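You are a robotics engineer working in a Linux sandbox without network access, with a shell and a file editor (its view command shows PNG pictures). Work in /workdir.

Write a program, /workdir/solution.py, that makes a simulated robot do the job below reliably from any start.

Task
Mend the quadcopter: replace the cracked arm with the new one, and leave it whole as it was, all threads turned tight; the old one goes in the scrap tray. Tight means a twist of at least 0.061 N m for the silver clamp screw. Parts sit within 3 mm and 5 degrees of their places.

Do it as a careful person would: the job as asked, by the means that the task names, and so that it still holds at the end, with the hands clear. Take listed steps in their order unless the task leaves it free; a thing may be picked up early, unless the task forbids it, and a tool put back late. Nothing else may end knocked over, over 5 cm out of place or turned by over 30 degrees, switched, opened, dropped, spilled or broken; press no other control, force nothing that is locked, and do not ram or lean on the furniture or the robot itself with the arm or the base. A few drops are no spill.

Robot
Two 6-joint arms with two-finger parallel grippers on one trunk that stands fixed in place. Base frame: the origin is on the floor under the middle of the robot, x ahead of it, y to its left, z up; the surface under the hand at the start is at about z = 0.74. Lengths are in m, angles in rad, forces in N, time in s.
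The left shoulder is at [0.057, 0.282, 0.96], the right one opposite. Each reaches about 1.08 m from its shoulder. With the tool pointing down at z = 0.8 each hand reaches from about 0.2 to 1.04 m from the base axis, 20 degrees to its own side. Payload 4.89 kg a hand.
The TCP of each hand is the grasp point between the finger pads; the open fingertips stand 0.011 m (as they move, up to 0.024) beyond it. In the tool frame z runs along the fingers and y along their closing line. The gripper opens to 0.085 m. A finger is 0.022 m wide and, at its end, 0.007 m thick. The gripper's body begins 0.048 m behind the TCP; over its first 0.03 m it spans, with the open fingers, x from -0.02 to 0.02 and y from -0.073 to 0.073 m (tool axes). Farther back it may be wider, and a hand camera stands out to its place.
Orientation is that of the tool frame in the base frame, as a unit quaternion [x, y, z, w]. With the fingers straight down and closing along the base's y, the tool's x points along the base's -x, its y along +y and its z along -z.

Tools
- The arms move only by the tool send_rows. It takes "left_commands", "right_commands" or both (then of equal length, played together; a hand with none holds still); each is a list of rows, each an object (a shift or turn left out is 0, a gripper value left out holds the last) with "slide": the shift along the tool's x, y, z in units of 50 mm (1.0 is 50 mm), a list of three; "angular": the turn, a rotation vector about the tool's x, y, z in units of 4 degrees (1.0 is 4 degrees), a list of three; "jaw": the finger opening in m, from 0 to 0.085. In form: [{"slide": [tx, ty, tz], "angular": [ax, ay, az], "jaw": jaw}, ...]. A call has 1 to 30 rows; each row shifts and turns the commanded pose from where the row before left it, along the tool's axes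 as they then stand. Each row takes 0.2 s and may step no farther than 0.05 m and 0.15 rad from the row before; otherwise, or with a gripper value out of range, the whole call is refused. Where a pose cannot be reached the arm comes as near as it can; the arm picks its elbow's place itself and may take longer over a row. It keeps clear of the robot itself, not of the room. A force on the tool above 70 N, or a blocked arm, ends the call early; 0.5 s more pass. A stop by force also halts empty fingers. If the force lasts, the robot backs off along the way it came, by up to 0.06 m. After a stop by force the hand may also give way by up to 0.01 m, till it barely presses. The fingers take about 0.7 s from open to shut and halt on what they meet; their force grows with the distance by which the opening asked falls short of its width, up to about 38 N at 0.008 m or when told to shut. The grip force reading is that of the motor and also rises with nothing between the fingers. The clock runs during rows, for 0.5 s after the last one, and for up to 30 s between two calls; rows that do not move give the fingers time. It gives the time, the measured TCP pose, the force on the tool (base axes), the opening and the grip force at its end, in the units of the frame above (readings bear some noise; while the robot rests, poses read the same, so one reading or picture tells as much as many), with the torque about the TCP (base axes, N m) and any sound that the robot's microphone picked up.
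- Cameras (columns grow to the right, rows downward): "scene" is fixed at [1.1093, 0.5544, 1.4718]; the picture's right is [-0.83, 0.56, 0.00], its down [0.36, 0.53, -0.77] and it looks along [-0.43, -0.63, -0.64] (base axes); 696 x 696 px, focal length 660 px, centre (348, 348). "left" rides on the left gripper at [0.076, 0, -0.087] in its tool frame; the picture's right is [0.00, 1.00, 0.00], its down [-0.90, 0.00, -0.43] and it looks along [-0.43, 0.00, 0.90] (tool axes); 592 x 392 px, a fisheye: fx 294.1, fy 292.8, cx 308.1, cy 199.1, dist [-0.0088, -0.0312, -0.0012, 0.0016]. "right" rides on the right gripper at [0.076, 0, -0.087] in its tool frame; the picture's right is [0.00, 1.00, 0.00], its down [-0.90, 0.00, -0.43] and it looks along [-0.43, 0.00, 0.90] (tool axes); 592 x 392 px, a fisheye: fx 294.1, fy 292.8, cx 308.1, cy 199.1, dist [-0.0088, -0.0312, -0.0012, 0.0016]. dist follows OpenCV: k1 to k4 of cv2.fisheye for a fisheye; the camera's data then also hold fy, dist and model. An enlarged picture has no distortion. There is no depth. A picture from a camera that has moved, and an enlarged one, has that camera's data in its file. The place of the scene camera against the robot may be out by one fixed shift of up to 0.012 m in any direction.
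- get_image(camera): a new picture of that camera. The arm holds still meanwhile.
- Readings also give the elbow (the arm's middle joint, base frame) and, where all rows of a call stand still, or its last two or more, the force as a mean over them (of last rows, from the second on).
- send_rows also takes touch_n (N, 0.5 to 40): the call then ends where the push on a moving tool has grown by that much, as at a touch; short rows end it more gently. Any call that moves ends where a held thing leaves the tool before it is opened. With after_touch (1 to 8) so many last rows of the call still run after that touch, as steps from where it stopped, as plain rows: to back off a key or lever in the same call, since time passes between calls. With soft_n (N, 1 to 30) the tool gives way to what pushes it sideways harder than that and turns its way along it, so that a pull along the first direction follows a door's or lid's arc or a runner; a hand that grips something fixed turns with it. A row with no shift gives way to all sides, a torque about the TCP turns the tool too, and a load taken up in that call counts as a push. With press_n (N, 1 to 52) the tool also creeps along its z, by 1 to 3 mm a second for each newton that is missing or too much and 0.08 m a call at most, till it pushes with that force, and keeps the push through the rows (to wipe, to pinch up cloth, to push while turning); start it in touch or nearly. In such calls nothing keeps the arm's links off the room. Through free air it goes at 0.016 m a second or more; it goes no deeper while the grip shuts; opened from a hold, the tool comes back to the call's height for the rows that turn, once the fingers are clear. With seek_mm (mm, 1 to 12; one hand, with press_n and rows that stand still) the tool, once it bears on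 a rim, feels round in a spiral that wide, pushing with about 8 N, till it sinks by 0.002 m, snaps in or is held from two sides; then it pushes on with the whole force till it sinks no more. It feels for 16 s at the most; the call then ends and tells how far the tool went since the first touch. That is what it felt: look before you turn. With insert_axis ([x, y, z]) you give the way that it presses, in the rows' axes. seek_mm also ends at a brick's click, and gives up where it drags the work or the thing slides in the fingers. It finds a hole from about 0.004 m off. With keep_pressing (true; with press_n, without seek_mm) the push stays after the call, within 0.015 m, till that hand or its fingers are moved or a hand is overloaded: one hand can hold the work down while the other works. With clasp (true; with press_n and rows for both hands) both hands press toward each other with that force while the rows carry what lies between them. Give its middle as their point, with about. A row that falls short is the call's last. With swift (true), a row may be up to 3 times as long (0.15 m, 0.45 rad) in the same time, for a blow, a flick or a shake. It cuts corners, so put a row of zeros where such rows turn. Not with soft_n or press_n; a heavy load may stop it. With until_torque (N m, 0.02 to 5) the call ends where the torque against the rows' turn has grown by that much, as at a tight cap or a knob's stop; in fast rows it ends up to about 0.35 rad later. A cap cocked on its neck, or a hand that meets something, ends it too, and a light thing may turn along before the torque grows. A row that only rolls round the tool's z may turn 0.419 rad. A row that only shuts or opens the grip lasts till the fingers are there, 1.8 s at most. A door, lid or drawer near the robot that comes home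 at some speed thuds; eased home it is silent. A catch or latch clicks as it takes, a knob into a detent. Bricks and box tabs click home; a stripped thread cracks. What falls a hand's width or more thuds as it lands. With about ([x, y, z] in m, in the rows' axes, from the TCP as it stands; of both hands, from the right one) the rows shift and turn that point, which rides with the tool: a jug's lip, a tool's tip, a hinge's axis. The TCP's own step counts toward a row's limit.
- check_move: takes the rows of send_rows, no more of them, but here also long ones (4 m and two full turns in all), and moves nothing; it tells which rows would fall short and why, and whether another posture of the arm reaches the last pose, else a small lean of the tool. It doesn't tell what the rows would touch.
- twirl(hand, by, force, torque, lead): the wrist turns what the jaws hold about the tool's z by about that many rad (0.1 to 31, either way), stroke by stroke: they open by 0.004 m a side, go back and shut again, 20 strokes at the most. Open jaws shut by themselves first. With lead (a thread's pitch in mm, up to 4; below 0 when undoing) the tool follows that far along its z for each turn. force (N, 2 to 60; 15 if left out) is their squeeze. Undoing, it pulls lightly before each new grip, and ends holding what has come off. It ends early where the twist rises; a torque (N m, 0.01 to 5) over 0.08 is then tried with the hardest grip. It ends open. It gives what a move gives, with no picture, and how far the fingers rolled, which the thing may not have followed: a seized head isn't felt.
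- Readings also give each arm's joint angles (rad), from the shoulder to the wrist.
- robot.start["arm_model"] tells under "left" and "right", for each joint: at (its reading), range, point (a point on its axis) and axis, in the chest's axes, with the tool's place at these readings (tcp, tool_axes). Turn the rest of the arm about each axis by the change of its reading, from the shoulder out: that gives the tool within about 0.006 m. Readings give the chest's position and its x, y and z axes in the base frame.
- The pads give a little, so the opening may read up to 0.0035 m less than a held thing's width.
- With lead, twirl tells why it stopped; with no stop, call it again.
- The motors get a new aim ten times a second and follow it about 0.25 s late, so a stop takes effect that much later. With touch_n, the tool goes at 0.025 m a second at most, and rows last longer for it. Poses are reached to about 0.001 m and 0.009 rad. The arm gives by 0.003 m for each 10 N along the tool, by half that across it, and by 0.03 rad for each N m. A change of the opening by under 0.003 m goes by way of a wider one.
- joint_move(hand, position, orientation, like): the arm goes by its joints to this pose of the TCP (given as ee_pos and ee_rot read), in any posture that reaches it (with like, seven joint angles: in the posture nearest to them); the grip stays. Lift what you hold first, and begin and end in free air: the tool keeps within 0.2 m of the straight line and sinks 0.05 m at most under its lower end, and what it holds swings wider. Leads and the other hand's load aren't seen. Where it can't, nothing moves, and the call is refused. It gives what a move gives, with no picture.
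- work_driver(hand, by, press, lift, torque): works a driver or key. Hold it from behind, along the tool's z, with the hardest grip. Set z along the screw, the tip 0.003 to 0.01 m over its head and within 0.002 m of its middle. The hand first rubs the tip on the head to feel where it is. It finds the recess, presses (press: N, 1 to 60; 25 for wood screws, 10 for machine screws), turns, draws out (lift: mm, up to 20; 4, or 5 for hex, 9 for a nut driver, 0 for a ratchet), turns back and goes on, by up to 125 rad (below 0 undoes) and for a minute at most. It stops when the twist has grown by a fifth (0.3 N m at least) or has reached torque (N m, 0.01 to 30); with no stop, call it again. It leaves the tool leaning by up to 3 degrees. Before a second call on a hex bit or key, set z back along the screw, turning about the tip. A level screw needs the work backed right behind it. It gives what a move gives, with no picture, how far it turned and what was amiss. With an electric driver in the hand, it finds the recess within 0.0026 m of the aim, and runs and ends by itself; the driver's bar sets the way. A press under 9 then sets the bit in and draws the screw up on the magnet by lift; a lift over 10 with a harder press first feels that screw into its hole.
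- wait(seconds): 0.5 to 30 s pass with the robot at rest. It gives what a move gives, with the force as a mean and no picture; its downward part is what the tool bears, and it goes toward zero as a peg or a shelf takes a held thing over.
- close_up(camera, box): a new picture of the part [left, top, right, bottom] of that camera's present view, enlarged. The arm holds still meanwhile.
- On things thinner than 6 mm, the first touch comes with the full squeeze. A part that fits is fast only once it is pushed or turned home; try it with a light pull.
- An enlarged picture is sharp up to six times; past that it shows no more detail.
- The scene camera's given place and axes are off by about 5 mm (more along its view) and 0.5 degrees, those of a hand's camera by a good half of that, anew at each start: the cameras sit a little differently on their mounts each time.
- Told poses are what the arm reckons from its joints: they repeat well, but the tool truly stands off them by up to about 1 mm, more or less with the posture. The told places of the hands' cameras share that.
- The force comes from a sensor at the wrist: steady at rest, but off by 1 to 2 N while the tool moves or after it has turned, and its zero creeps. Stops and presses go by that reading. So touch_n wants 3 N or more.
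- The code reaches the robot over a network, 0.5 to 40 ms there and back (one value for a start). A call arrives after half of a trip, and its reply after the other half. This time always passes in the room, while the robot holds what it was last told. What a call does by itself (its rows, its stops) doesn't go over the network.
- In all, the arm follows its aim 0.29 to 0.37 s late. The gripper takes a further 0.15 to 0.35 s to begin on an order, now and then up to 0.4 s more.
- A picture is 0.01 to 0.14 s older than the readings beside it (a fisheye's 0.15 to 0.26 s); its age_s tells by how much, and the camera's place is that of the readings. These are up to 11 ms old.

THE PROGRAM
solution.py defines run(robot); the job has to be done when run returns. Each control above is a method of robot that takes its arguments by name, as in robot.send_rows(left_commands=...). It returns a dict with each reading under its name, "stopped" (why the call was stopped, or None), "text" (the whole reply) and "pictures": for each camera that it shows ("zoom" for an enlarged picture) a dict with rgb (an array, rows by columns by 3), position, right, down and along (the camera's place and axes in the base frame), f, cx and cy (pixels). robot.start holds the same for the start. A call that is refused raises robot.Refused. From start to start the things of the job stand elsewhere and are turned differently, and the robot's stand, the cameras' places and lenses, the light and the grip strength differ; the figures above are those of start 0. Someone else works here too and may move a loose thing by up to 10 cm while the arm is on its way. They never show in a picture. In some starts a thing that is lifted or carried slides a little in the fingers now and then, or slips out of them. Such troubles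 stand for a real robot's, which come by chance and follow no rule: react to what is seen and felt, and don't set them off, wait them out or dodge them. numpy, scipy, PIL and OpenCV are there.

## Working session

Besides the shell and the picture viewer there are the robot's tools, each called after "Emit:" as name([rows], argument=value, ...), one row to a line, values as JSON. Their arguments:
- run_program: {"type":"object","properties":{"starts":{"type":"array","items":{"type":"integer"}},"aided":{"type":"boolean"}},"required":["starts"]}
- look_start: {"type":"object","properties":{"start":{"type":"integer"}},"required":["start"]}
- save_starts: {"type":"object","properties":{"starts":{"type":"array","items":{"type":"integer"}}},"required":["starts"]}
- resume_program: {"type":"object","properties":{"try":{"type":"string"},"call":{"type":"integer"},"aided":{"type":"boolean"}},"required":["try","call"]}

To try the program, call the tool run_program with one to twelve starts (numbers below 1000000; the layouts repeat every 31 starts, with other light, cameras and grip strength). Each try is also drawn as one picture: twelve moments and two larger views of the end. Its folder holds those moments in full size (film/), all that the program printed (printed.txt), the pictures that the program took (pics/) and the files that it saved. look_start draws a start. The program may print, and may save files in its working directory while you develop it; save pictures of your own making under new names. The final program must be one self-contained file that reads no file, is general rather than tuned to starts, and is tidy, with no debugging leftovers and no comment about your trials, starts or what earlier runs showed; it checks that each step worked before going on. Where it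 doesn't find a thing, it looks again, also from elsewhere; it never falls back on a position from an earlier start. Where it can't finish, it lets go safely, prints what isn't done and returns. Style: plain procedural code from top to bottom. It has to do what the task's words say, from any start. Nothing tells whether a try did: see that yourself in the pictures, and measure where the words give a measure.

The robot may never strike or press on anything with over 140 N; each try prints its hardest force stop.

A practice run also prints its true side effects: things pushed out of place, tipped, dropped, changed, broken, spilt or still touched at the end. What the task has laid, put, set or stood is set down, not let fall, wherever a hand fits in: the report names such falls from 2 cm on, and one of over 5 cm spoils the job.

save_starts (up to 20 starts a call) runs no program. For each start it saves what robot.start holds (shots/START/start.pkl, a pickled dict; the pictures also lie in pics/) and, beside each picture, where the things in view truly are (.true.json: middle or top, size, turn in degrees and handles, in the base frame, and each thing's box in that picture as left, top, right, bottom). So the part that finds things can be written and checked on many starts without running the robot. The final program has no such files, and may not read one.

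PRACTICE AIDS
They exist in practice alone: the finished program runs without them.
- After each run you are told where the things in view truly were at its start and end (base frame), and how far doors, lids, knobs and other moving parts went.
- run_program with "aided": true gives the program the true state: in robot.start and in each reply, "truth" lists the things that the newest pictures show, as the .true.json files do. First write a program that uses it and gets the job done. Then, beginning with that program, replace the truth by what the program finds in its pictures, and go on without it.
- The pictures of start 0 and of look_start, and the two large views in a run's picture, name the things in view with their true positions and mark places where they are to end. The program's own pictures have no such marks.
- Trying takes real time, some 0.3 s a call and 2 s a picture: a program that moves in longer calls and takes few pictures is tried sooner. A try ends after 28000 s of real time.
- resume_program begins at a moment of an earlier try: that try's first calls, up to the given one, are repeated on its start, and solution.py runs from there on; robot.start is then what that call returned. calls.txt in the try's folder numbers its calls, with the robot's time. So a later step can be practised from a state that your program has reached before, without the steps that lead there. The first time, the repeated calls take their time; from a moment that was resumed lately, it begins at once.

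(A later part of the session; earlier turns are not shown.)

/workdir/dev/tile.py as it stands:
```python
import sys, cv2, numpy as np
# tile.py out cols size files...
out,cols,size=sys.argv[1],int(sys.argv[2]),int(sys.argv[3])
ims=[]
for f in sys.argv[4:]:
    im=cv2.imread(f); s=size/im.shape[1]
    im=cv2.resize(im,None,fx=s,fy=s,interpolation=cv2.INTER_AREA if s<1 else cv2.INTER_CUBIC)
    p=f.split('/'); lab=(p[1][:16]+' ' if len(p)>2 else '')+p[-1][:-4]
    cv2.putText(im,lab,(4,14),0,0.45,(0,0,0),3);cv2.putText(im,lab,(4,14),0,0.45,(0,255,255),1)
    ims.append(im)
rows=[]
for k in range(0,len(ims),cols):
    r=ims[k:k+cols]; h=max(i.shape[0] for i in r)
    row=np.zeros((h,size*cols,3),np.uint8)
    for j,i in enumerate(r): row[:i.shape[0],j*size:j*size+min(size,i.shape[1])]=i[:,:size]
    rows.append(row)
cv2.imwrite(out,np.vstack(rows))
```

```bash
cd /workdir; D=$(ls -d runs/* | tail -1); cat $D/printed.txt | cut -c1-700; python3 dev/tile.py dev/t.png 3 500 $D/pics/*zoom.png
```

```text
move left [0.635 0.062 0.84 ] err mm [ 0.1 -0.6 -0.1] deg [-0.11 -0.04  0.03] F [1.0, 2.2, -3.2] w 0.0 t 2.4
a t 2.4 p [0.6351, 0.0614, 0.8399] q [-0.383, 0.924, -0.001, 0.0] F [1.0, 2.2, -3.2] T [-0.3, 0.15, 0.01] w 0.0 g 32.8 j6 1.143 | stopped: None ["left joints allow a turn about the tool's z of: [4.189, -1.92]"]
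still t 3.5 p [0.6352, 0.0618, 0.84] q [-0.383, 0.924, -0.001, 0.0] F [0.3, 1.8, -2.8] T [-0.24, 0.06, 0.0] w 0.0 g 33.3 j6 1.141 | stopped: None ["left joints allow a turn about the tool's z of: [4.189, -1.92]"]
still t 4.6 p [0.6352, 0.0618, 0.84] q [-0.383, 0.924, -0.001, 0.0] F [0.3, 1.9, -2.7] T [-0.26, 0.05, 0.01] w 0.0 g 33.1 j6 1.141 | stopped: None ["left joints allow a turn about the tool's z of: [4.189, -1.92]"]
still t 5.6 p [0.6352, 0.0618, 0.84] q [-0.383, 0.924, -0.001, 0.0] F [0.1, 1.4, -2.4] T [-0.19, 0.02, 0.01] w 0.0 g 32.7 j6 1.141 | stopped: None ["left joints allow a turn about the tool's z of: [4.189, -1.92]"]
wait t 7.1 p [0.6352, 0.0618, 0.84] q [-0.383, 0.924, -0.001, 0.0] F [-0.2, 1.6, -2.3] T [-0.22, -0.01, 0.0] w 0.0 g 32.8 j6 1.141 | stopped: None []
move left [0.635 0.062 0.815] err mm [ 0.  -0.1  0.3] deg [-0.11 -0.04  0.03] F [0.9, 1.0, -3.5] w 0.0 t 8.0
a t 8.0 p [0.635, 0.0619, 0.8153] q [-0.383, 0.924, -0.001, 0.0] F [0.9, 1.0, -3.5] T [-0.13, 0.14, 0.0] w 0.0 g 32.3 j6 1.141 | stopped: None ["left joints allow a turn about the tool's z of: [4.189, -1.92]"]
still t 9.0 p [0.635, 0.062, 0.8155] q [-0.383, 0.924, -0.001, 0.0] F [0.5, 0.9, -2.9] T [-0.12, 0.09, 0.01] w 0.0 g 33.1 j6 1.141 | stopped: None ["left joints allow a turn about the tool's z of: [4.189, -1.92]"]
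still t 10.1 p [0.635, 0.062, 0.8154] q [-0.383, 0.924, -0.001, 0.0] F [0.8, 1.0, -3.0] T [-0.14, 0.13, 0.0] w 0.0 g 32.9 j6 1.141 | stopped: None ["left joints allow a turn about the tool's z of: [4.189, -1.92]"]
STOP stopped in row 14 (left hand): the force on the tool changed by as much as was asked; the commanded pose now lies on the row's line, as far along as the tool got
move left [0.635 0.062 0.795] err mm [ 0.  -0.1  8.9] deg [0.36 0.03 0.03] F [0.1, -0.2, -0.1] w 0.0 t 13.4
touch t 13.4 p [0.635, 0.0619, 0.8039] q [-0.383, 0.924, 0.003, 0.001] F [0.1, -0.2, -0.1] T [-0.02, -0.01, 0.0] w 0.0 g 32.9 j6 1.145 | stopped: stopped in row 14 (left hand): the force on the tool changed by as much as was asked; the commanded pose now lies on the row's line, as far along as the tool got ["left joints allow a turn about the tool's z of: [4.189, -1.92]", "stopped in row 14 (left hand): the force on the tool changed by as much as was asked; the commanded pose now lies on the row's line, as far along as the tool got"]
still t 14.4 p [0.635, 0.0618, 0.804] q [-0.383, 0.924, 0.003, 0.001] F [0.1, 0.2, -0.1] T [-0.05, 0.01, 0.0] w 0.0 g 32.6 j6 1.145 | stopped: None ["left joints allow a turn about the tool's z of: [4.189, -1.92]"]
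still t 15.5 p [0.635, 0.0618, 0.804] q [-0.383, 0.924, 0.003, 0.001] F [-0.1, 0.4, -0.5] T [-0.11, -0.02, 0.0] w 0.0 g 33.4 j6 1.145 | stopped: None ["left joints allow a turn about the tool's z of: [4.189, -1.92]"]
move left [0.635 0.062 0.809] err mm [-0.2  0.8  0.6] deg [-0.21 -0.09  0.03] F [-0.3, 0.3, -0.3] w 0.0 t 16.4
up t 16.4 p [0.6348, 0.0628, 0.8096] q [-0.383, 0.924, -0.002, 0.0] F [-0.3, 0.3, -0.3] T [-0.06, -0.03, -0.01] w 0.0 g 32.7 j6 1.141 | stopped: None ["left joints allow a turn about the tool's z of: [4.189, -1.92]"]
open t 18.2 p [0.6351, 0.0623, 0.8087] q [-0.383, 0.924, -0.002, 0.0] F [-0.4, 0.4, -0.5] T [-0.07, -0.07, -0.01] w 0.0179 g 0.0 j6 1.141 | stopped: None ["left joints allow a turn about the tool's z of: [4.189, -1.92]"]
move left [0.635 0.062 0.792] err mm [ 0.3  0.3 -0.3] deg [-0.15  0.06  0.03] F [-0.3, -0.4, 0.1] w 0.0179 t 22.3
touch t 22.3 p [0.6353, 0.0623, 0.7917] q [-0.383, 0.924, -0.001, -0.001] F [-0.3, -0.4, 0.1] T [0.05, -0.04, 0.02] w 0.0179 g 0.1 j6 1.141 | stopped: None ["left joints allow a turn about the tool's z of: [4.189, -1.92]"]
still t 23.4 p [0.6353, 0.0623, 0.7918] q [-0.383, 0.924, -0.002, 0.0] F [0.1, -0.4, 0.1] T [0.05, 0.02, 0.01] w 0.0179 g 0.0 j6 1.141 | stopped: None ["left joints allow a turn about the tool's z of: [4.189, -1.92]"]
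still t 24.4 p [0.6353, 0.0623, 0.7918] q [-0.383, 0.924, -0.002, 0.0] F [-0.2, -0.1, 0.1] T [0.01, -0.02, 0.01] w 0.0179 g 0.0 j6 1.141 | stopped: None ["left joints allow a turn about the tool's z of: [4.189, -1.92]"]
move left [0.635 0.062 0.793] err mm [-0.5 -0.2  0.5] deg [ 0.26 -0.02  0.03] F [0.0, 0.0, -0.1] w 0.0179 t 25.3
up t 25.3 p [0.6345, 0.0618, 0.7935] q [-0.383, 0.924, 0.002, 0.001] F [0.0, 0.0, -0.1] T [0.01, 0.01, 0.02] w 0.0179 g 0.1 j6 1.145 | stopped: None ["left joints allow a turn about the tool's z of: [4.189, -1.92]"]
still t 26.3 p [0.6346, 0.0619, 0.7936] q [-0.383, 0.924, 0.002, 0.001] F [-0.1, 0.2, -0.2] T [-0.02, 0.0, 0.01] w 0.0179 g 0.0 j6 1.145 | stopped: None ["left joints allow a turn about the tool's z of: [4.189, -1.92]"]
shut t 28.2 p [0.6347, 0.0617, 0.7937] q [-0.383, 0.924, 0.002, 0.001] F [0.5, -1.1, 0.3] T [0.07, 0.01, 0.0] w 0.016 g 41.3 j6 1.145 | stopped: None ["left joints allow a turn about the tool's z of: [4.189, -1.92]"]
twirl t 54.9 p [0.6387, 0.0403, 0.7917] q [0.9, -0.436, -0.001, -0.006] F [-0.2, 1.8, -4.0] T [-0.23, -0.02, 0.0] w 0.0 g 33.3 j6 2.63 | stopped: the grip shut on nothing ['fingers rolled: -0.995', 'strokes: 3', 'stopped: the grip shut on nothing']
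[{'name': 'silver clamp screw', 'centre': [0.653, 0.081, 0.766], 'size': [0.008, 0.008, 0.027], 'yaw': -91.0, 'tilt': 0, 'foot_top_z': [0.753, 0.78]}, {'name': 'silver clamp screw', 'centre': [0.634, 0.063, 0.766], 'size': [0.008, 0.008, 0.027], 'yaw': -91.0, 'tilt': 0, 'foot_top_z': [0.753, 0.78]}]
[{'name': 'silver clamp screw', 'centre': [0.653, 0.081, 0.766], 'size': [0.008, 0.008, 0.027], 'yaw': -91.0, 'tilt': 0, 'foot_top_z': [0.753, 0.78]}, {'name': 'silver clamp screw', 'centre': [0.634, 0.063, 0.766], 'size': [0.008, 0.008, 0.027], 'yaw': -91.0, 'tilt': 0, 'foot_top_z': [0.753, 0.78]}]
```

View /workdir/dev/t.png

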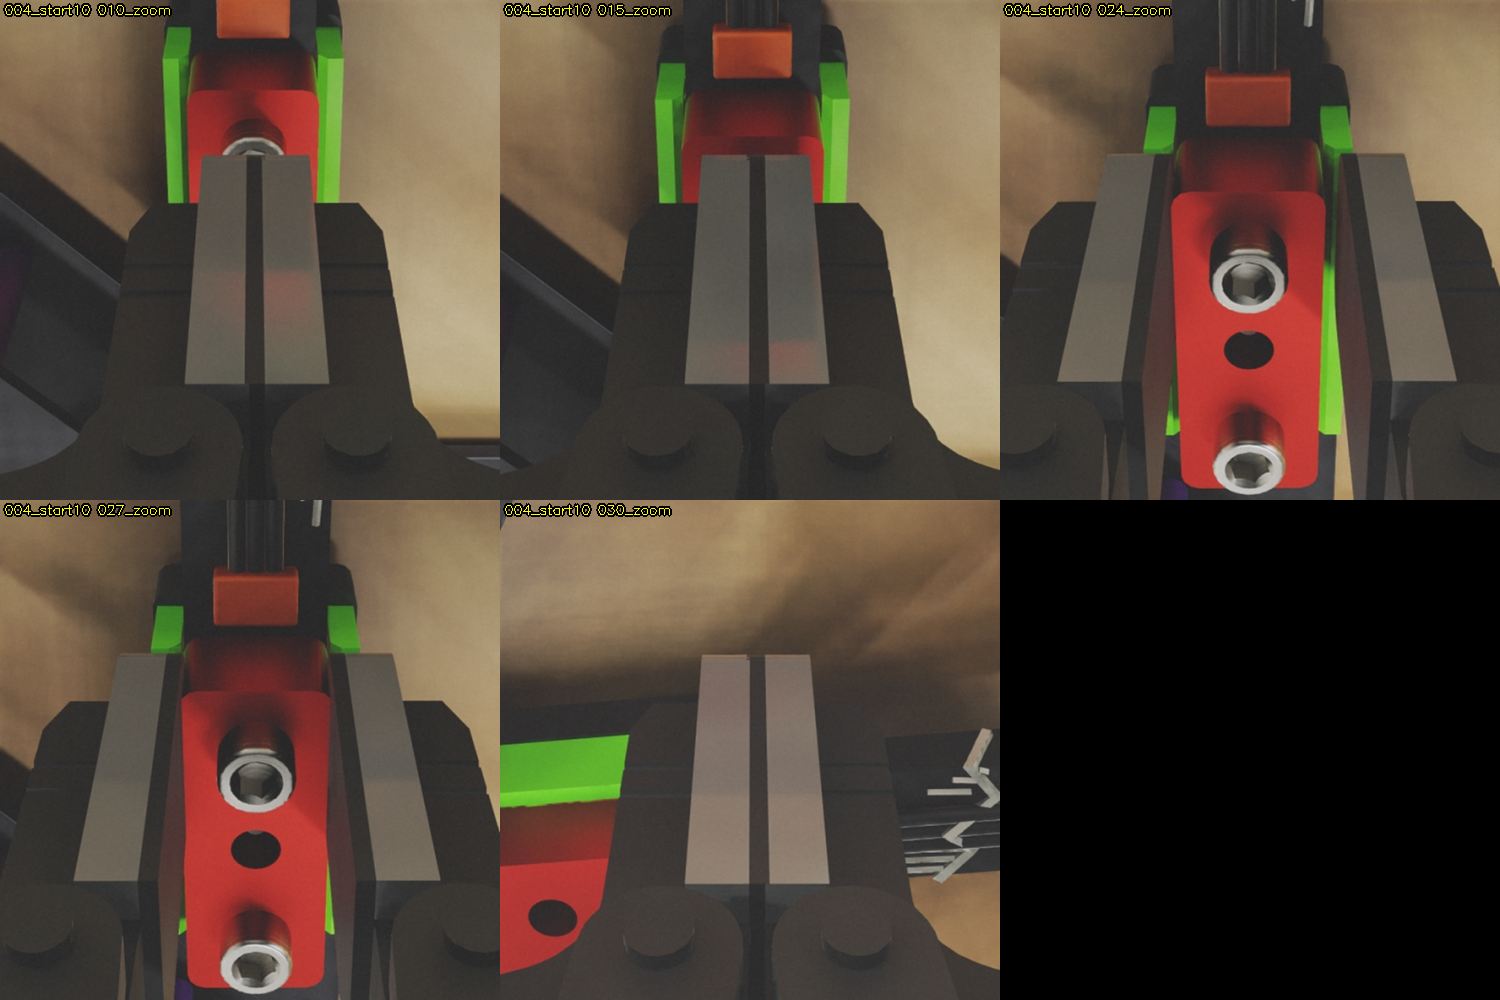

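```bash
cd /workdir; cat > dev/base.py <<'E'
import numpy as np, cv2, pickle
from scipy.spatial.transform import Rotation as Rot
S={'cmd':{}}
def down(yaw):
    return Rot.from_euler('z',yaw).as_matrix()@np.diag([-1.,1,-1])
def pose(h):
    r=S['last']; return np.array(r[h+'_ee_pos']),Rot.from_quat(r[h+'_ee_rot']).as_matrix()
def init(robot):
    S['robot']=robot;S['last']=robot.start
    if 'left_ee_pos' not in robot.start: call('wait',seconds=0.5)
    for h in ('left','right'): S['cmd'][h]=pose(h)
def call(name,**k):
    r=getattr(S['robot'],name)(**k)
    if 'left_ee_pos' in r: S['last']=r
    if name in('twirl','joint_move'): S['cmd'][k['hand']]=pose(k['hand'])
    return r
def rows_to(p0,R0,p1,R1,step=0.045,turn=0.14,jaw=None):
    rv=Rot.from_matrix(R0.T@R1).as_rotvec()
    n=int(max(1,np.ceil(np.linalg.norm(p1-p0)/step),np.ceil(np.linalg.norm(rv)/turn)))
    out=[];R=R0
    for i in range(n):
        row={'slide':(R.T@(p1-p0)/n/0.05).tolist(),'angular':(rv/n/np.radians(4)).tolist()}
        if jaw is not None: row['jaw']=jaw
        out.append(row); R=R@Rot.from_rotvec(rv/n).as_matrix()
    return out
def move(h,p,R=None,step=0.045,jaw=None,**k):
    p0,R0=S['cmd'][h]
    if R is None: R=R0
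    p=np.array(p,float)
    rows=rows_to(p0,R0,p,R,step,jaw=jaw)
    S['cmd'][h]=(p,R)
    for i in range(0,len(rows),30):
        r=call('send_rows',**{h+'_commands':rows[i:i+30]},**k)
        if r['stopped']:
            q=pose(h)[0]; d=(p-p0)/max(1e-9,np.linalg.norm(p-p0))
            S['cmd'][h]=(p0+d*((q-p0)@d),R);break
    q,Q=pose(h)
    brief(f'move {np.round(p,4)} err {np.round((q-p)*1e3,1)} deg {np.round(np.degrees(Rot.from_matrix(Q@R.T).as_rotvec()),1)}',r,h)
    return r
def keep(name,r):
    pickle.dump({k:v for k,v in r.items()},open(name+'.pkl','wb'))
def brief(tag,r,h='left'):
    extra=[l for l in r['text'].split('\n') if not l.startswith(('left','right','chest','clock'))]
    print(tag,'t',r['clock'],'p',r[h+'_ee_pos'],'F',r[h+'_ft_force'],'T',r[h+'_ft_torque'],'w',r[h+'_width'],'g',r[h+'_finger_force'],'j6',r[h+'_joint angles'][-1],extra)
def still(h,n=1,jaw=None,**k):
    row={} if jaw is None else {'jaw':jaw}
    row['slide']=[0,0,0]
    r=call('send_rows',**{h+'_commands':[row]*n},**k); brief('still',r,h); return r
def truth(*names):
    r=call('get_image',camera='scene')
    print('   TRUTH',[(t['name'],t['centre'],t['yaw'],t['tilt']) for t in r.get('truth',[]) if 'centre' in t and any(n in t['name'] for n in names)])
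def zoom(h,box=(248,190,368,310)):
    r=call('close_up',camera=h,box=list(box))
    print('   TRUTH',[(t['name'][:9],t['centre'],t['yaw'],t['tilt']) for t in r.get('truth',[]) if 'centre' in t and any(n in t['name'] for n in ('clamp','arm','quad'))])
    return r
E
cat dev/base.py > solution.py; cat >> solution.py <<'E'
def run(robot):
    init(robot)
    s=np.array([0.635,0.062,0.78])
    R=down(np.radians(45))
    move('left',s+[0,0,0.05],R,jaw=0.016)
    move('left',s+[0,0,0.020],R,step=0.005)
    still('left',2)
    zoom('left')
    still('left',3,jaw=0.0)
    zoom('left')
    for i in range(10):
        r=call('twirl',hand='left',by=-6.28,force=30,lead=-0.8); brief('twirl',r)
        zoom('left')
        if r['stopped'] or r['left_width']<0.01: break
E
```

```text
(no output)
```

Emit:
run_program(starts=[10], aided=true)

```text
start 10: the program ran to its end; ended at 170 s after 16 calls; force stops 0; side effects: ra bolt1 is still touched; picture: runs/005_start10/film.png
truly, at the start (base frame, m): new arm middle [0.65, -0.105, 0.766], turned 71.0 degrees; red arm clamp middle [0.644, 0.071, 0.769], turned -135.0 degrees; silver clamp screw middle [0.653, 0.08, 0.766], turned -90.0 degrees; silver clamp screw middle [0.635, 0.062, 0.766], turned -90.0 degrees; cracked arm middle [0.615, 0.042, 0.772], turned -135.0 degrees; scrap tray top [0.784, -0.132, 0.744], turned -93.0 degrees; yellow hex driver middle [0.703, 0.325, 0.815], turned -90.0 degrees; scrap tray middle [0.784, -0.132, 0.755], turned -93.0 degrees; long-range quadcopter middle [0.693, 0.12, 0.778], turned -90.0 degrees
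truly, at the end (base frame, m): new arm middle [0.65, -0.105, 0.766], turned 71.0 degrees; red arm clamp middle [0.644, 0.072, 0.769], turned -136.0 degrees; silver clamp screw middle [0.653, 0.081, 0.766], turned -91.0 degrees; silver clamp screw middle [0.634, 0.063, 0.775], turned 164.0 degrees; cracked arm middle [0.614, 0.043, 0.772], turned -136.0 degrees; scrap tray top [0.784, -0.132, 0.744], turned -93.0 degrees; long-range quadcopter middle [0.693, 0.12, 0.778], turned -91.0 degrees; scrap tray middle [0.784, -0.132, 0.755], turned -93.0 degrees; yellow hex driver middle [0.703, 0.325, 0.815], turned -90.0 degrees; leaflet middle [0.963, 0.131, 0.873], turned -88.0 degrees
', [0.644, 0.071, 0.769], -135.0, 0), ('silver cl', [0.653, 0.081, 0.766], -90.0, 0), ('silver cl', [0.635, 0.062, 0.766], -90.0, 0), ('cracked a', [0.615, 0.042, 0.772], -135.0, 0), ('long-rang', [0.693, 0.12, 0.778], -90.0, 0)]
twirl t 42.9 p [0.6347, 0.0624, 0.8013] F [0.7, 1.0, -4.0] T [-0.14, 0.1, 0.0] w 0.0132 g 0.0 j6 1.134 ['fingers rolled: -6.283', 'strokes: 4']
   TRUTH [('new arm', [0.65, -0.105, 0.766], 71.0, 0), ('red arm c', [0.644, 0.072, 0.769], -135.0, 0), ('silver cl', [0.653, 0.081, 0.766], -90.0, 0), ('silver cl', [0.634, 0.063, 0.767], -105.0, 0), ('cracked a', [0.615, 0.043, 0.772], -135.0, 0), ('long-rang', [0.693, 0.12, 0.778], -90.0, 0)]
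twirl t 78.6 p [0.6349, 0.0627, 0.8023] F [0.1, 1.9, -3.9] T [-0.27, -0.01, 0.01] w 0.0132 g 0.0 j6 1.131 ['fingers rolled: -6.283', 'strokes: 4']
   TRUTH [('new arm', [0.65, -0.105, 0.766], 71.0, 0), ('red arm c', [0.644, 0.072, 0.769], -136.0, 0), ('silver cl', [0.653, 0.081, 0.766], -91.0, 0), ('silver cl', [0.634, 0.063, 0.768], -106.0, 0), ('cracked a', [0.614, 0.043, 0.772], -136.0, 0), ('long-rang', [0.693, 0.12, 0.778], -91.0, 0)]
twirl t 114.4 p [0.634, 0.0619, 0.8035] F [0.2, 1.4, -2.7] T [-0.2, 0.04, -0.01] w 0.0132 g 0.1 j6 1.134 ['fingers rolled: -6.283', 'strokes: 4']
   TRUTH [('new arm', [0.65, -0.105, 0.766], 71.0, 0), ('red arm c', [0.644, 0.072, 0.769], -136.0, 0), ('silver cl', [0.653, 0.081, 0.766], -91.0, 0), ('silver cl', [0.634, 0.063, 0.769], -106.0, 0), ('cracked a', [0.614, 0.043, 0.772], -136.0, 0), ('long-rang', [0.693, 0.12, 0.778], -91.0, 0)]
twirl t 149.8 p [0.634, 0.0619, 0.8039] F [0.7, 1.3, -3.7] T [-0.16, 0.11, -0.02] w 0.0132 g 0.0 j6 1.131 ['fingers rolled: -6.283', 'strokes: 4']
   TRUTH [('new arm', [0.65, -0.105, 0.766], 71.0, 0), ('red arm c', [0.644, 0.072, 0.769], -136.0, 0), ('silver cl', [0.653, 0.081, 0.766], -91.0, 0), ('silver cl', [0.634, 0.063, 0.77], -104.0, 0), ('cracked a', [0.614, 0.043, 0.772], -136.0, 0), ('long-rang', [0.693, 0.12, 0.778], -91.0, 0)]
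twirl t 169.7 p [0.634, 0.0624, 0.8095] F [0.3, 2.6, -8.5] T [-0.33, 0.08, 0.0] w 0.0073 g 41.3 j6 2.707 ['fingers rolled: -4.712', 'strokes: 3', 'stopped: it has come off its thread and is still held']
   TRUTH [('new arm', [0.65, -0.105, 0.766], 71.0, 0), ('red arm c', [0.644, 0.072, 0.769], -136.0, 0), ('silver cl', [0.653, 0.081, 0.766], -91.0, 0), ('silver cl', [0.634, 0.063, 0.775], 164.0, 2), ('cracked a', [0.614, 0.043, 0.772], -136.0, 0), ('long-rang', [0.693, 0.12, 0.778], -91.0, 0)]
```

```bash
cd /workdir; D=$(ls -d runs/* | tail -1); cat $D/printed.txt | cut -c1-500; python3 dev/tile.py dev/t.png 4 380 $D/pics/*zoom.png
```

```text
move [0.635 0.062 0.83 ] err [-0.1 -0.5 -0. ] deg [0. 0. 0.] t 2.6 p [0.6349, 0.0615, 0.83] F [0.6, 1.6, -2.8] T [-0.22, 0.09, 0.01] w 0.016 g 0.0 j6 1.143 []
move [0.635 0.062 0.8  ] err [ 0.  -0.3 -0.2] deg [-0.1 -0.1  0. ] t 4.7 p [0.635, 0.0617, 0.7998] F [0.5, 1.2, -3.0] T [-0.16, 0.08, 0.01] w 0.016 g 0.1 j6 1.143 []
still t 5.8 p [0.6349, 0.0617, 0.7998] F [-0.1, 1.2, -2.6] T [-0.16, -0.01, 0.01] w 0.016 g 0.0 j6 1.143 []
   TRUTH [('new arm', [0.65, -0.105, 0.766], 71.0, 0), ('red arm c', [0.644, 0.071, 0.769], -135.0, 0), ('silver cl', [0.653, 0.08, 0.766], -90.0, 0), ('silver cl', [0.635, 0.062, 0.766], -90.0, 0), ('cracked a', [0.615, 0.042, 0.772], -135.0, 0), ('long-rang', [0.693, 0.12, 0.778], -90.0, 0)]
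still t 7.6 p [0.635, 0.0617, 0.7998] F [0.7, 1.2, -2.9] T [-0.16, 0.06, 0.03] w 0.0081 g 40.5 j6 1.143 []
   TRUTH [('new arm', [0.65, -0.105, 0.766], 71.0, 0), ('red arm c', [0.644, 0.071, 0.769], -135.0, 0), ('silver cl', [0.653, 0.081, 0.766], -90.0, 0), ('silver cl', [0.635, 0.062, 0.766], -90.0, 0), ('cracked a', [0.615, 0.042, 0.772], -135.0, 0), ('long-rang', [0.693, 0.12, 0.778], -90.0, 0)]
twirl t 42.9 p [0.6347, 0.0624, 0.8013] F [0.7, 1.0, -4.0] T [-0.14, 0.1, 0.0] w 0.0132 g 0.0 j6 1.134 ['fingers rolled: -6.283', 'strokes: 4']
   TRUTH [('new arm', [0.65, -0.105, 0.766], 71.0, 0), ('red arm c', [0.644, 0.072, 0.769], -135.0, 0), ('silver cl', [0.653, 0.081, 0.766], -90.0, 0), ('silver cl', [0.634, 0.063, 0.767], -105.0, 0), ('cracked a', [0.615, 0.043, 0.772], -135.0, 0), ('long-rang', [0.693, 0.12, 0.778], -90.0, 0)]
twirl t 78.6 p [0.6349, 0.0627, 0.8023] F [0.1, 1.9, -3.9] T [-0.27, -0.01, 0.01] w 0.0132 g 0.0 j6 1.131 ['fingers rolled: -6.283', 'strokes: 4']
   TRUTH [('new arm', [0.65, -0.105, 0.766], 71.0, 0), ('red arm c', [0.644, 0.072, 0.769], -136.0, 0), ('silver cl', [0.653, 0.081, 0.766], -91.0, 0), ('silver cl', [0.634, 0.063, 0.768], -106.0, 0), ('cracked a', [0.614, 0.043, 0.772], -136.0, 0), ('long-rang', [0.693, 0.12, 0.778], -91.0, 0)]
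twirl t 114.4 p [0.634, 0.0619, 0.8035] F [0.2, 1.4, -2.7] T [-0.2, 0.04, -0.01] w 0.0132 g 0.1 j6 1.134 ['fingers rolled: -6.283', 'strokes: 4']
   TRUTH [('new arm', [0.65, -0.105, 0.766], 71.0, 0), ('red arm c', [0.644, 0.072, 0.769], -136.0, 0), ('silver cl', [0.653, 0.081, 0.766], -91.0, 0), ('silver cl', [0.634, 0.063, 0.769], -106.0, 0), ('cracked a', [0.614, 0.043, 0.772], -136.0, 0), ('long-rang', [0.693, 0.12, 0.778], -91.0, 0)]
twirl t 149.8 p [0.634, 0.0619, 0.8039] F [0.7, 1.3, -3.7] T [-0.16, 0.11, -0.02] w 0.0132 g 0.0 j6 1.131 ['fingers rolled: -6.283', 'strokes: 4']
   TRUTH [('new arm', [0.65, -0.105, 0.766], 71.0, 0), ('red arm c', [0.644, 0.072, 0.769], -136.0, 0), ('silver cl', [0.653, 0.081, 0.766], -91.0, 0), ('silver cl', [0.634, 0.063, 0.77], -104.0, 0), ('cracked a', [0.614, 0.043, 0.772], -136.0, 0), ('long-rang', [0.693, 0.12, 0.778], -91.0, 0)]
twirl t 169.7 p [0.634, 0.0624, 0.8095] F [0.3, 2.6, -8.5] T [-0.33, 0.08, 0.0] w 0.0073 g 41.3 j6 2.707 ['fingers rolled: -4.712', 'strokes: 3', 'stopped: it has come off its thread and is still held']
   TRUTH [('new arm', [0.65, -0.105, 0.766], 71.0, 0), ('red arm c', [0.644, 0.072, 0.769], -136.0, 0), ('silver cl', [0.653, 0.081, 0.766], -91.0, 0), ('silver cl', [0.634, 0.063, 0.775], 164.0, 2), ('cracked a', [0.614, 0.043, 0.772], -136.0, 0), ('long-rang', [0.693, 0.12, 0.778], -91.0, 0)]
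```

View /workdir/dev/t.png

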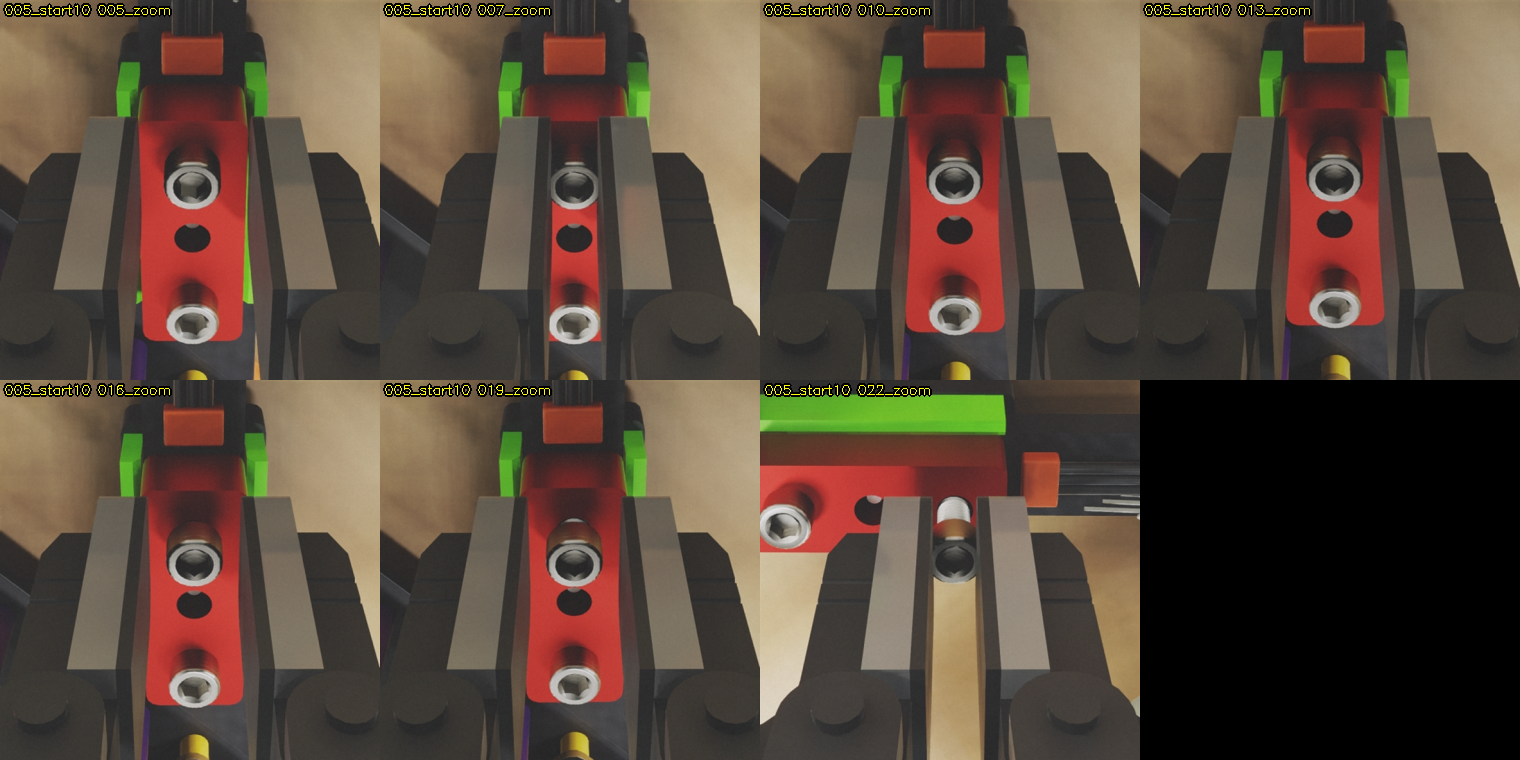

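```bash
cd /workdir; cat dev/base.py > solution.py; cat >> solution.py <<'E'
def run(robot):
    init(robot)
    p,R=pose('left')
    still('left',3)
    move('left',p-[0,0,0.003],step=0.002)
    still('left',3,jaw=0.016)
    zoom('left')
    s=np.array([0.653,0.081,0.78])
    R=down(np.radians(44))
    move('left',p+[0,0,0.02])
    move('left',s+[0,0,0.05],R)
    zoom('left',(228,130,388,290))
    move('left',s+[0,0,0.020],R,step=0.005)
    zoom('left')
    for i in range(3):
        r=call('twirl',hand='left',by=-31,force=30,lead=-1.0); brief('twirl',r)
        zoom('left')
        if r['stopped'] or r['left_width']<0.01: break
    p,_=pose('left')
    still('left',3)
    move('left',p-[0,0,0.003],step=0.002)
    still('left',3,jaw=0.016)
    zoom('left')
    move('left',p+[0,0,0.02])
    c=np.array([0.6437,0.0718,0.775])
    move('left',c+[0,0,0.05],R,jaw=0.026)
    zoom('left',(228,130,388,290))
    move('left',c+[0,0,0.017],R,step=0.005)
    zoom('left')
    still('left',3,jaw=0.0)
    zoom('left')
    for dz in (0.004,0.008,0.012,0.016,0.02,0.03):
        move('left',c+[0,0,0.017+dz],R,step=0.002)
        zoom('left')
E
```

```text
(no output)
```

Emit:
resume_program(try="005_start10", call=15, aided=true)

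```text
start 10: the program ran to its end; ended at 347 s after 38 calls; force stops 0; side effects: ra clamp is still touched; picture: runs/006_start10/film.png
truly, at the start (base frame, m): new arm middle [0.65, -0.105, 0.766], turned 71.0 degrees; red arm clamp middle [0.644, 0.071, 0.769], turned -135.0 degrees; silver clamp screw middle [0.653, 0.08, 0.766], turned -90.0 degrees; silver clamp screw middle [0.635, 0.062, 0.766], turned -90.0 degrees; cracked arm middle [0.615, 0.042, 0.772], turned -135.0 degrees; scrap tray top [0.784, -0.132, 0.744], turned -93.0 degrees; yellow hex driver middle [0.703, 0.325, 0.815], turned -90.0 degrees; scrap tray middle [0.784, -0.132, 0.755], turned -93.0 degrees; long-range quadcopter middle [0.693, 0.12, 0.778], turned -90.0 degrees
truly, at the end (base frame, m): new arm middle [0.65, -0.105, 0.766], turned 71.0 degrees; red arm clamp middle [0.644, 0.072, 0.8], turned -136.0 degrees; silver clamp screw middle [0.653, 0.081, 0.797], turned -20.0 degrees; silver clamp screw middle [0.635, 0.063, 0.797], turned 165.0 degrees; cracked arm middle [0.615, 0.042, 0.772], turned -135.0 degrees; scrap tray top [0.784, -0.132, 0.744], turned -93.0 degrees; long-range quadcopter middle [0.693, 0.12, 0.778], turned -90.0 degrees; scrap tray middle [0.784, -0.132, 0.755], turned -93.0 degrees; yellow hex driver middle [0.703, 0.325, 0.815], turned -90.0 degrees; leaflet middle [0.963, 0.131, 0.873], turned -88.0 degrees
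, 0.77], -20.0, 0), ('silver cl', [0.634, 0.063, 0.77], 165.0, 0), ('cracked a', [0.615, 0.043, 0.772], -135.0, 0), ('long-rang', [0.693, 0.12, 0.778], -90.0, 0)]
move [0.6437 0.0718 0.8   ] err [ 0.1  0.1 -0.7] deg [ 0.1  0.1 -0.2] t 341.2 p [0.6438, 0.0719, 0.7993] F [0.4, 1.3, -6.9] T [-0.11, -0.02, -0.03] w 0.016 g 41.3 j6 1.103 []
   TRUTH [('new arm', [0.65, -0.105, 0.766], 71.0, 0), ('red arm c', [0.643, 0.072, 0.776], -136.0, 1), ('silver cl', [0.653, 0.081, 0.773], -20.0, 1), ('silver cl', [0.635, 0.063, 0.773], 165.0, 1), ('cracked a', [0.614, 0.042, 0.775], -135.0, 3), ('long-rang', [0.693, 0.12, 0.78], -90.0, 1)]
move [0.6437 0.0718 0.804 ] err [0.5 0.  0.3] deg [ 0.1  0.1 -0.2] t 342.5 p [0.6442, 0.0718, 0.8043] F [0.0, 1.0, -4.6] T [-0.14, 0.02, -0.01] w 0.016 g 41.2 j6 1.103 []
   TRUTH [('new arm', [0.65, -0.105, 0.766], 71.0, 0), ('red arm c', [0.644, 0.072, 0.781], -136.0, 1), ('silver cl', [0.653, 0.081, 0.778], -20.0, 1), ('silver cl', [0.635, 0.063, 0.778], 165.0, 1), ('cracked a', [0.615, 0.042, 0.772], -135.0, 0), ('long-rang', [0.693, 0.12, 0.778], -90.0, 0)]
move [0.6437 0.0718 0.808 ] err [ 0.5  0.1 -0.1] deg [ 0.1  0.1 -0.2] t 343.8 p [0.6442, 0.0719, 0.8079] F [0.2, 1.3, -4.4] T [-0.16, 0.05, 0.0] w 0.016 g 40.8 j6 1.103 []
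   TRUTH [('new arm', [0.65, -0.105, 0.766], 71.0, 0), ('red arm c', [0.644, 0.072, 0.785], -136.0, 1), ('silver cl', [0.653, 0.081, 0.782], -20.0, 1), ('silver cl', [0.635, 0.063, 0.782], 165.0, 1), ('cracked a', [0.615, 0.042, 0.772], -135.0, 0), ('long-rang', [0.693, 0.12, 0.778], -90.0, 0)]
move [0.6437 0.0718 0.812 ] err [0.5 0.1 0.6] deg [ 0.1  0.1 -0.2] t 345.1 p [0.6442, 0.0719, 0.8126] F [0.2, 1.2, -4.3] T [-0.16, 0.03, -0.01] w 0.016 g 40.3 j6 1.103 []
   TRUTH [('new arm', [0.65, -0.105, 0.766], 71.0, 0), ('red arm c', [0.644, 0.072, 0.789], -136.0, 1), ('silver cl', [0.653, 0.081, 0.786], -20.0, 1), ('silver cl', [0.635, 0.063, 0.786], 165.0, 1), ('cracked a', [0.615, 0.042, 0.772], -135.0, 0), ('long-rang', [0.693, 0.12, 0.778], -90.0, 0)]
move [0.6437 0.0718 0.822 ] err [0.4 0.  0.3] deg [-0.1  0.2 -0.2] t 347.0 p [0.6441, 0.0718, 0.8223] F [0.3, 0.9, -4.8] T [-0.11, 0.04, -0.01] w 0.016 g 40.9 j6 1.103 []
   TRUTH [('new arm', [0.65, -0.105, 0.766], 71.0, 0), ('red arm c', [0.644, 0.072, 0.8], -136.0, 1), ('silver cl', [0.653, 0.081, 0.797], -20.0, 1), ('silver cl', [0.635, 0.063, 0.797], 165.0, 1), ('cracked a', [0.615, 0.042, 0.772], -135.0, 0), ('long-rang', [0.693, 0.12, 0.778], -90.0, 0)]
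```

```bash
cd /workdir; D=$(ls -d runs/* | tail -1); cat $D/printed.txt | sed "s/('new arm'[^)]*), //" | cut -c1-330; python3 dev/tile.py dev/t.png 5 340 $D/pics/*zoom.png
```

```text
still t 170.9 p [0.6341, 0.0622, 0.8092] F [0.1, 2.8, -8.2] T [-0.35, 0.04, 0.01] w 0.0073 g 40.8 j6 2.707 []
move [0.6341 0.0622 0.8063] err [ 0.   0.  -0.5] deg [0. 0. 0.] t 172.0 p [0.6341, 0.0622, 0.8058] F [0.3, 3.4, -8.7] T [-0.44, 0.07, 0.0] w 0.0073 g 41.0 j6 2.707 []
still t 173.7 p [0.6341, 0.0622, 0.8058] F [0.1, 3.6, -8.4] T [-0.46, 0.05, 0.0] w 0.016 g 0.0 j6 2.707 []
   TRUTH [('red arm c', [0.644, 0.072, 0.769], -136.0, 0), ('silver cl', [0.653, 0.081, 0.766], -91.0, 0), ('silver cl', [0.634, 0.063, 0.77], 164.0, 0), ('cracked a', [0.614, 0.043, 0.772], -136.0, 0), ('long-rang', [0.693, 0.12, 0.778], -91.0, 0)]
move [0.6341 0.0622 0.8293] err [-0.2  0.2  0.5] deg [0. 0. 0.] t 174.6 p [0.6339, 0.0624, 0.8298] F [-0.7, 3.0, -8.4] T [-0.38, -0.07, -0.02] w 0.0165 g 0.1 j6 2.707 []
move [0.653 0.081 0.83 ] err [-0.2  0.2 -0.6] deg [ 0.2 -0.3  0. ] t 177.6 p [0.6528, 0.0812, 0.8294] F [0.4, 1.4, -3.8] T [-0.19, 0.07, -0.01] w 0.016 g 0.1 j6 1.093 []
   TRUTH [('red arm c', [0.644, 0.072, 0.769], -136.0, 0), ('silver cl', [0.653, 0.081, 0.766], -91.0, 0), ('silver cl', [0.634, 0.063, 0.77], 164.0, 0), ('cracked a', [0.614, 0.043, 0.772], -136.0, 0), ('long-rang', [0.693, 0.12, 0.778], -91.0, 0)]
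move [0.653 0.081 0.8  ] err [ 0.4 -0.1  0. ] deg [ 0.3 -0.1  0.2] t 179.7 p [0.6534, 0.0809, 0.8] F [0.4, 1.4, -3.6] T [-0.19, 0.07, 0.0] w 0.016 g 0.0 j6 1.094 []
   TRUTH [('red arm c', [0.644, 0.072, 0.769], -136.0, 0), ('silver cl', [0.653, 0.081, 0.766], -91.0, 0), ('silver cl', [0.634, 0.063, 0.77], 164.0, 0), ('cracked a', [0.614, 0.043, 0.772], -136.0, 0), ('long-rang', [0.693, 0.12, 0.778], -91.0, 0)]
twirl t 245.0 p [0.6528, 0.081, 0.8034] F [0.3, 3.7, -7.8] T [-0.53, 0.06, -0.01] w 0.0143 g 0.0 j6 2.653 ['fingers rolled: -14.137', 'strokes: 6']
   TRUTH [('red arm c', [0.644, 0.072, 0.77], -136.0, 0), ('silver cl', [0.653, 0.081, 0.768], -16.0, 0), ('silver cl', [0.635, 0.063, 0.77], 164.0, 0), ('cracked a', [0.615, 0.043, 0.772], -136.0, 0), ('long-rang', [0.693, 0.12, 0.778], -91.0, 0)]
twirl t 308.8 p [0.6538, 0.0797, 0.8046] F [0.3, 3.3, -8.7] T [-0.47, 0.07, -0.01] w 0.0132 g 0.0 j6 2.789 ['fingers rolled: -9.442', 'strokes: 6']
   TRUTH [('red arm c', [0.644, 0.071, 0.77], -136.0, 0), ('silver cl', [0.653, 0.081, 0.769], 171.0, 0), ('silver cl', [0.635, 0.062, 0.77], 165.0, 0), ('cracked a', [0.615, 0.043, 0.772], -136.0, 0), ('long-rang', [0.693, 0.12, 0.778], -90.0, 0)]
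twirl t 326.8 p [0.6532, 0.0803, 0.8098] F [-0.2, 3.2, -8.4] T [-0.43, 0.01, -0.02] w 0.0073 g 40.5 j6 2.613 ['fingers rolled: -2.967', 'strokes: 2', 'stopped: it has come off its thread and is still held']
   TRUTH [('red arm c', [0.645, 0.071, 0.77], -136.0, 0), ('silver cl', [0.654, 0.08, 0.775], -19.0, 1), ('silver cl', [0.635, 0.061, 0.77], 165.0, 0), ('cracked a', [0.615, 0.042, 0.772], -136.0, 0), ('long-rang', [0.693, 0.12, 0.778], -90.0, 0)]
still t 328.1 p [0.6532, 0.0804, 0.8098] F [0.1, 2.9, -8.5] T [-0.39, 0.04, -0.02] w 0.0073 g 40.4 j6 2.613 []
move [0.6532 0.0803 0.8068] err [ 0.1 -0.1 -0.1] deg [0. 0. 0.] t 329.1 p [0.6533, 0.0802, 0.8067] F [0.3, 2.8, -8.1] T [-0.39, 0.06, -0.01] w 0.0073 g 40.4 j6 2.613 []
still t 331.0 p [0.6533, 0.0802, 0.8067] F [0.2, 3.2, -8.4] T [-0.44, 0.05, -0.01] w 0.0165 g 0.1 j6 2.613 []
   TRUTH [('red arm c', [0.645, 0.071, 0.77], -136.0, 0), ('silver cl', [0.654, 0.08, 0.77], -19.0, 0), ('silver cl', [0.635, 0.061, 0.77], 165.0, 0), ('cracked a', [0.615, 0.042, 0.772], -136.0, 0), ('long-rang', [0.693, 0.12, 0.778], -90.0, 0)]
move [0.6532 0.0803 0.8298] err [-0.1  0.   0. ] deg [0. 0. 0.] t 331.9 p [0.6531, 0.0803, 0.8298] F [0.1, 2.6, -8.6] T [-0.35, 0.04, -0.01] w 0.016 g 0.1 j6 2.613 []
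move [0.6437 0.0718 0.825 ] err [ 0.2 -0.1  0.1] deg [0.1 0.1 0.2] t 334.7 p [0.6439, 0.0717, 0.8251] F [-0.2, 1.7, -4.4] T [-0.21, 0.0, 0.0] w 0.026 g 0.0 j6 1.11 []
   TRUTH [('red arm c', [0.645, 0.071, 0.77], -136.0, 0), ('silver cl', [0.654, 0.08, 0.77], -19.0, 0), ('silver cl', [0.635, 0.061, 0.77], 165.0, 0), ('cracked a', [0.615, 0.042, 0.772], -136.0, 0), ('long-rang', [0.693, 0.12, 0.778], -90.0, 0)]
move [0.6437 0.0718 0.792 ] err [ 0.4 -0.2  0.1] deg [0.1 0.1 0.3] t 336.8 p [0.6441, 0.0716, 0.7921] F [0.3, 1.3, -3.6] T [-0.18, 0.06, 0.0] w 0.026 g 0.0 j6 1.112 []
   TRUTH [('red arm c', [0.645, 0.071, 0.77], -136.0, 0), ('silver cl', [0.654, 0.08, 0.77], -19.0, 0), ('silver cl', [0.635, 0.061, 0.77], 165.0, 0), ('cracked a', [0.615, 0.042, 0.772], -136.0, 0), ('long-rang', [0.693, 0.12, 0.778], -90.0, 0)]
still t 338.7 p [0.6443, 0.0715, 0.7924] F [1.3, 0.3, -3.3] T [-0.12, 0.02, 0.03] w 0.016 g 41.1 j6 1.105 []
   TRUTH [('red arm c', [0.644, 0.072, 0.77], -136.0, 1), ('silver cl', [0.653, 0.081, 0.77], -19.0, 0), ('silver cl', [0.635, 0.062, 0.77], 165.0, 0), ('cracked a', [0.615, 0.043, 0.772], -135.0, 0), ('long-rang', [0.693, 0.12, 0.778], -90.0, 0)]
move [0.6437 0.0718 0.796 ] err [-0.1 -0.1 -0.4] deg [ 0.1  0.1 -0.2] t 340.0 p [0.6436, 0.0717, 0.7956] F [0.8, 1.3, -6.6] T [-0.07, 0.07, -0.01] w 0.016 g 40.9 j6 1.103 []
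   TRUTH [('red arm c', [0.643, 0.072, 0.773], -136.0, 1), ('silver cl', [0.653, 0.081, 0.77], -20.0, 0), ('silver cl', [0.634, 0.063, 0.77], 165.0, 0), ('cracked a', [0.615, 0.043, 0.772], -135.0, 0), ('long-rang', [0.693, 0.12, 0.778], -90.0, 0)]
move [0.6437 0.0718 0.8   ] err [ 0.1  0.1 -0.7] deg [ 0.1  0.1 -0.2] t 341.2 p [0.6438, 0.0719, 0.7993] F [0.4, 1.3, -6.9] T [-0.11, -0.02, -0.03] w 0.016 g 41.3 j6 1.103 []
   TRUTH [('red arm c', [0.643, 0.072, 0.776], -136.0, 1), ('silver cl', [0.653, 0.081, 0.773], -20.0, 1), ('silver cl', [0.635, 0.063, 0.773], 165.0, 1), ('cracked a', [0.614, 0.042, 0.775], -135.0, 3), ('long-rang', [0.693, 0.12, 0.78], -90.0, 1)]
move [0.6437 0.0718 0.804 ] err [0.5 0.  0.3] deg [ 0.1  0.1 -0.2] t 342.5 p [0.6442, 0.0718, 0.8043] F [0.0, 1.0, -4.6] T [-0.14, 0.02, -0.01] w 0.016 g 41.2 j6 1.103 []
   TRUTH [('red arm c', [0.644, 0.072, 0.781], -136.0, 1), ('silver cl', [0.653, 0.081, 0.778], -20.0, 1), ('silver cl', [0.635, 0.063, 0.778], 165.0, 1), ('cracked a', [0.615, 0.042, 0.772], -135.0, 0), ('long-rang', [0.693, 0.12, 0.778], -90.0, 0)]
move [0.6437 0.0718 0.808 ] err [ 0.5  0.1 -0.1] deg [ 0.1  0.1 -0.2] t 343.8 p [0.6442, 0.0719, 0.8079] F [0.2, 1.3, -4.4] T [-0.16, 0.05, 0.0] w 0.016 g 40.8 j6 1.103 []
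   TRUTH [('red arm c', [0.644, 0.072, 0.785], -136.0, 1), ('silver cl', [0.653, 0.081, 0.782], -20.0, 1), ('silver cl', [0.635, 0.063, 0.782], 165.0, 1), ('cracked a', [0.615, 0.042, 0.772], -135.0, 0), ('long-rang', [0.693, 0.12, 0.778], -90.0, 0)]
move [0.6437 0.0718 0.812 ] err [0.5 0.1 0.6] deg [ 0.1  0.1 -0.2] t 345.1 p [0.6442, 0.0719, 0.8126] F [0.2, 1.2, -4.3] T [-0.16, 0.03, -0.01] w 0.016 g 40.3 j6 1.103 []
   TRUTH [('red arm c', [0.644, 0.072, 0.789], -136.0, 1), ('silver cl', [0.653, 0.081, 0.786], -20.0, 1), ('silver cl', [0.635, 0.063, 0.786], 165.0, 1), ('cracked a', [0.615, 0.042, 0.772], -135.0, 0), ('long-rang', [0.693, 0.12, 0.778], -90.0, 0)]
move [0.6437 0.0718 0.822 ] err [0.4 0.  0.3] deg [-0.1  0.2 -0.2] t 347.0 p [0.6441, 0.0718, 0.8223] F [0.3, 0.9, -4.8] T [-0.11, 0.04, -0.01] w 0.016 g 40.9 j6 1.103 []
   TRUTH [('red arm c', [0.644, 0.072, 0.8], -136.0, 1), ('silver cl', [0.653, 0.081, 0.797], -20.0, 1), ('silver cl', [0.635, 0.063, 0.797], 165.0, 1), ('cracked a', [0.615, 0.042, 0.772], -135.0, 0), ('long-rang', [0.693, 0.12, 0.778], -90.0, 0)]
```

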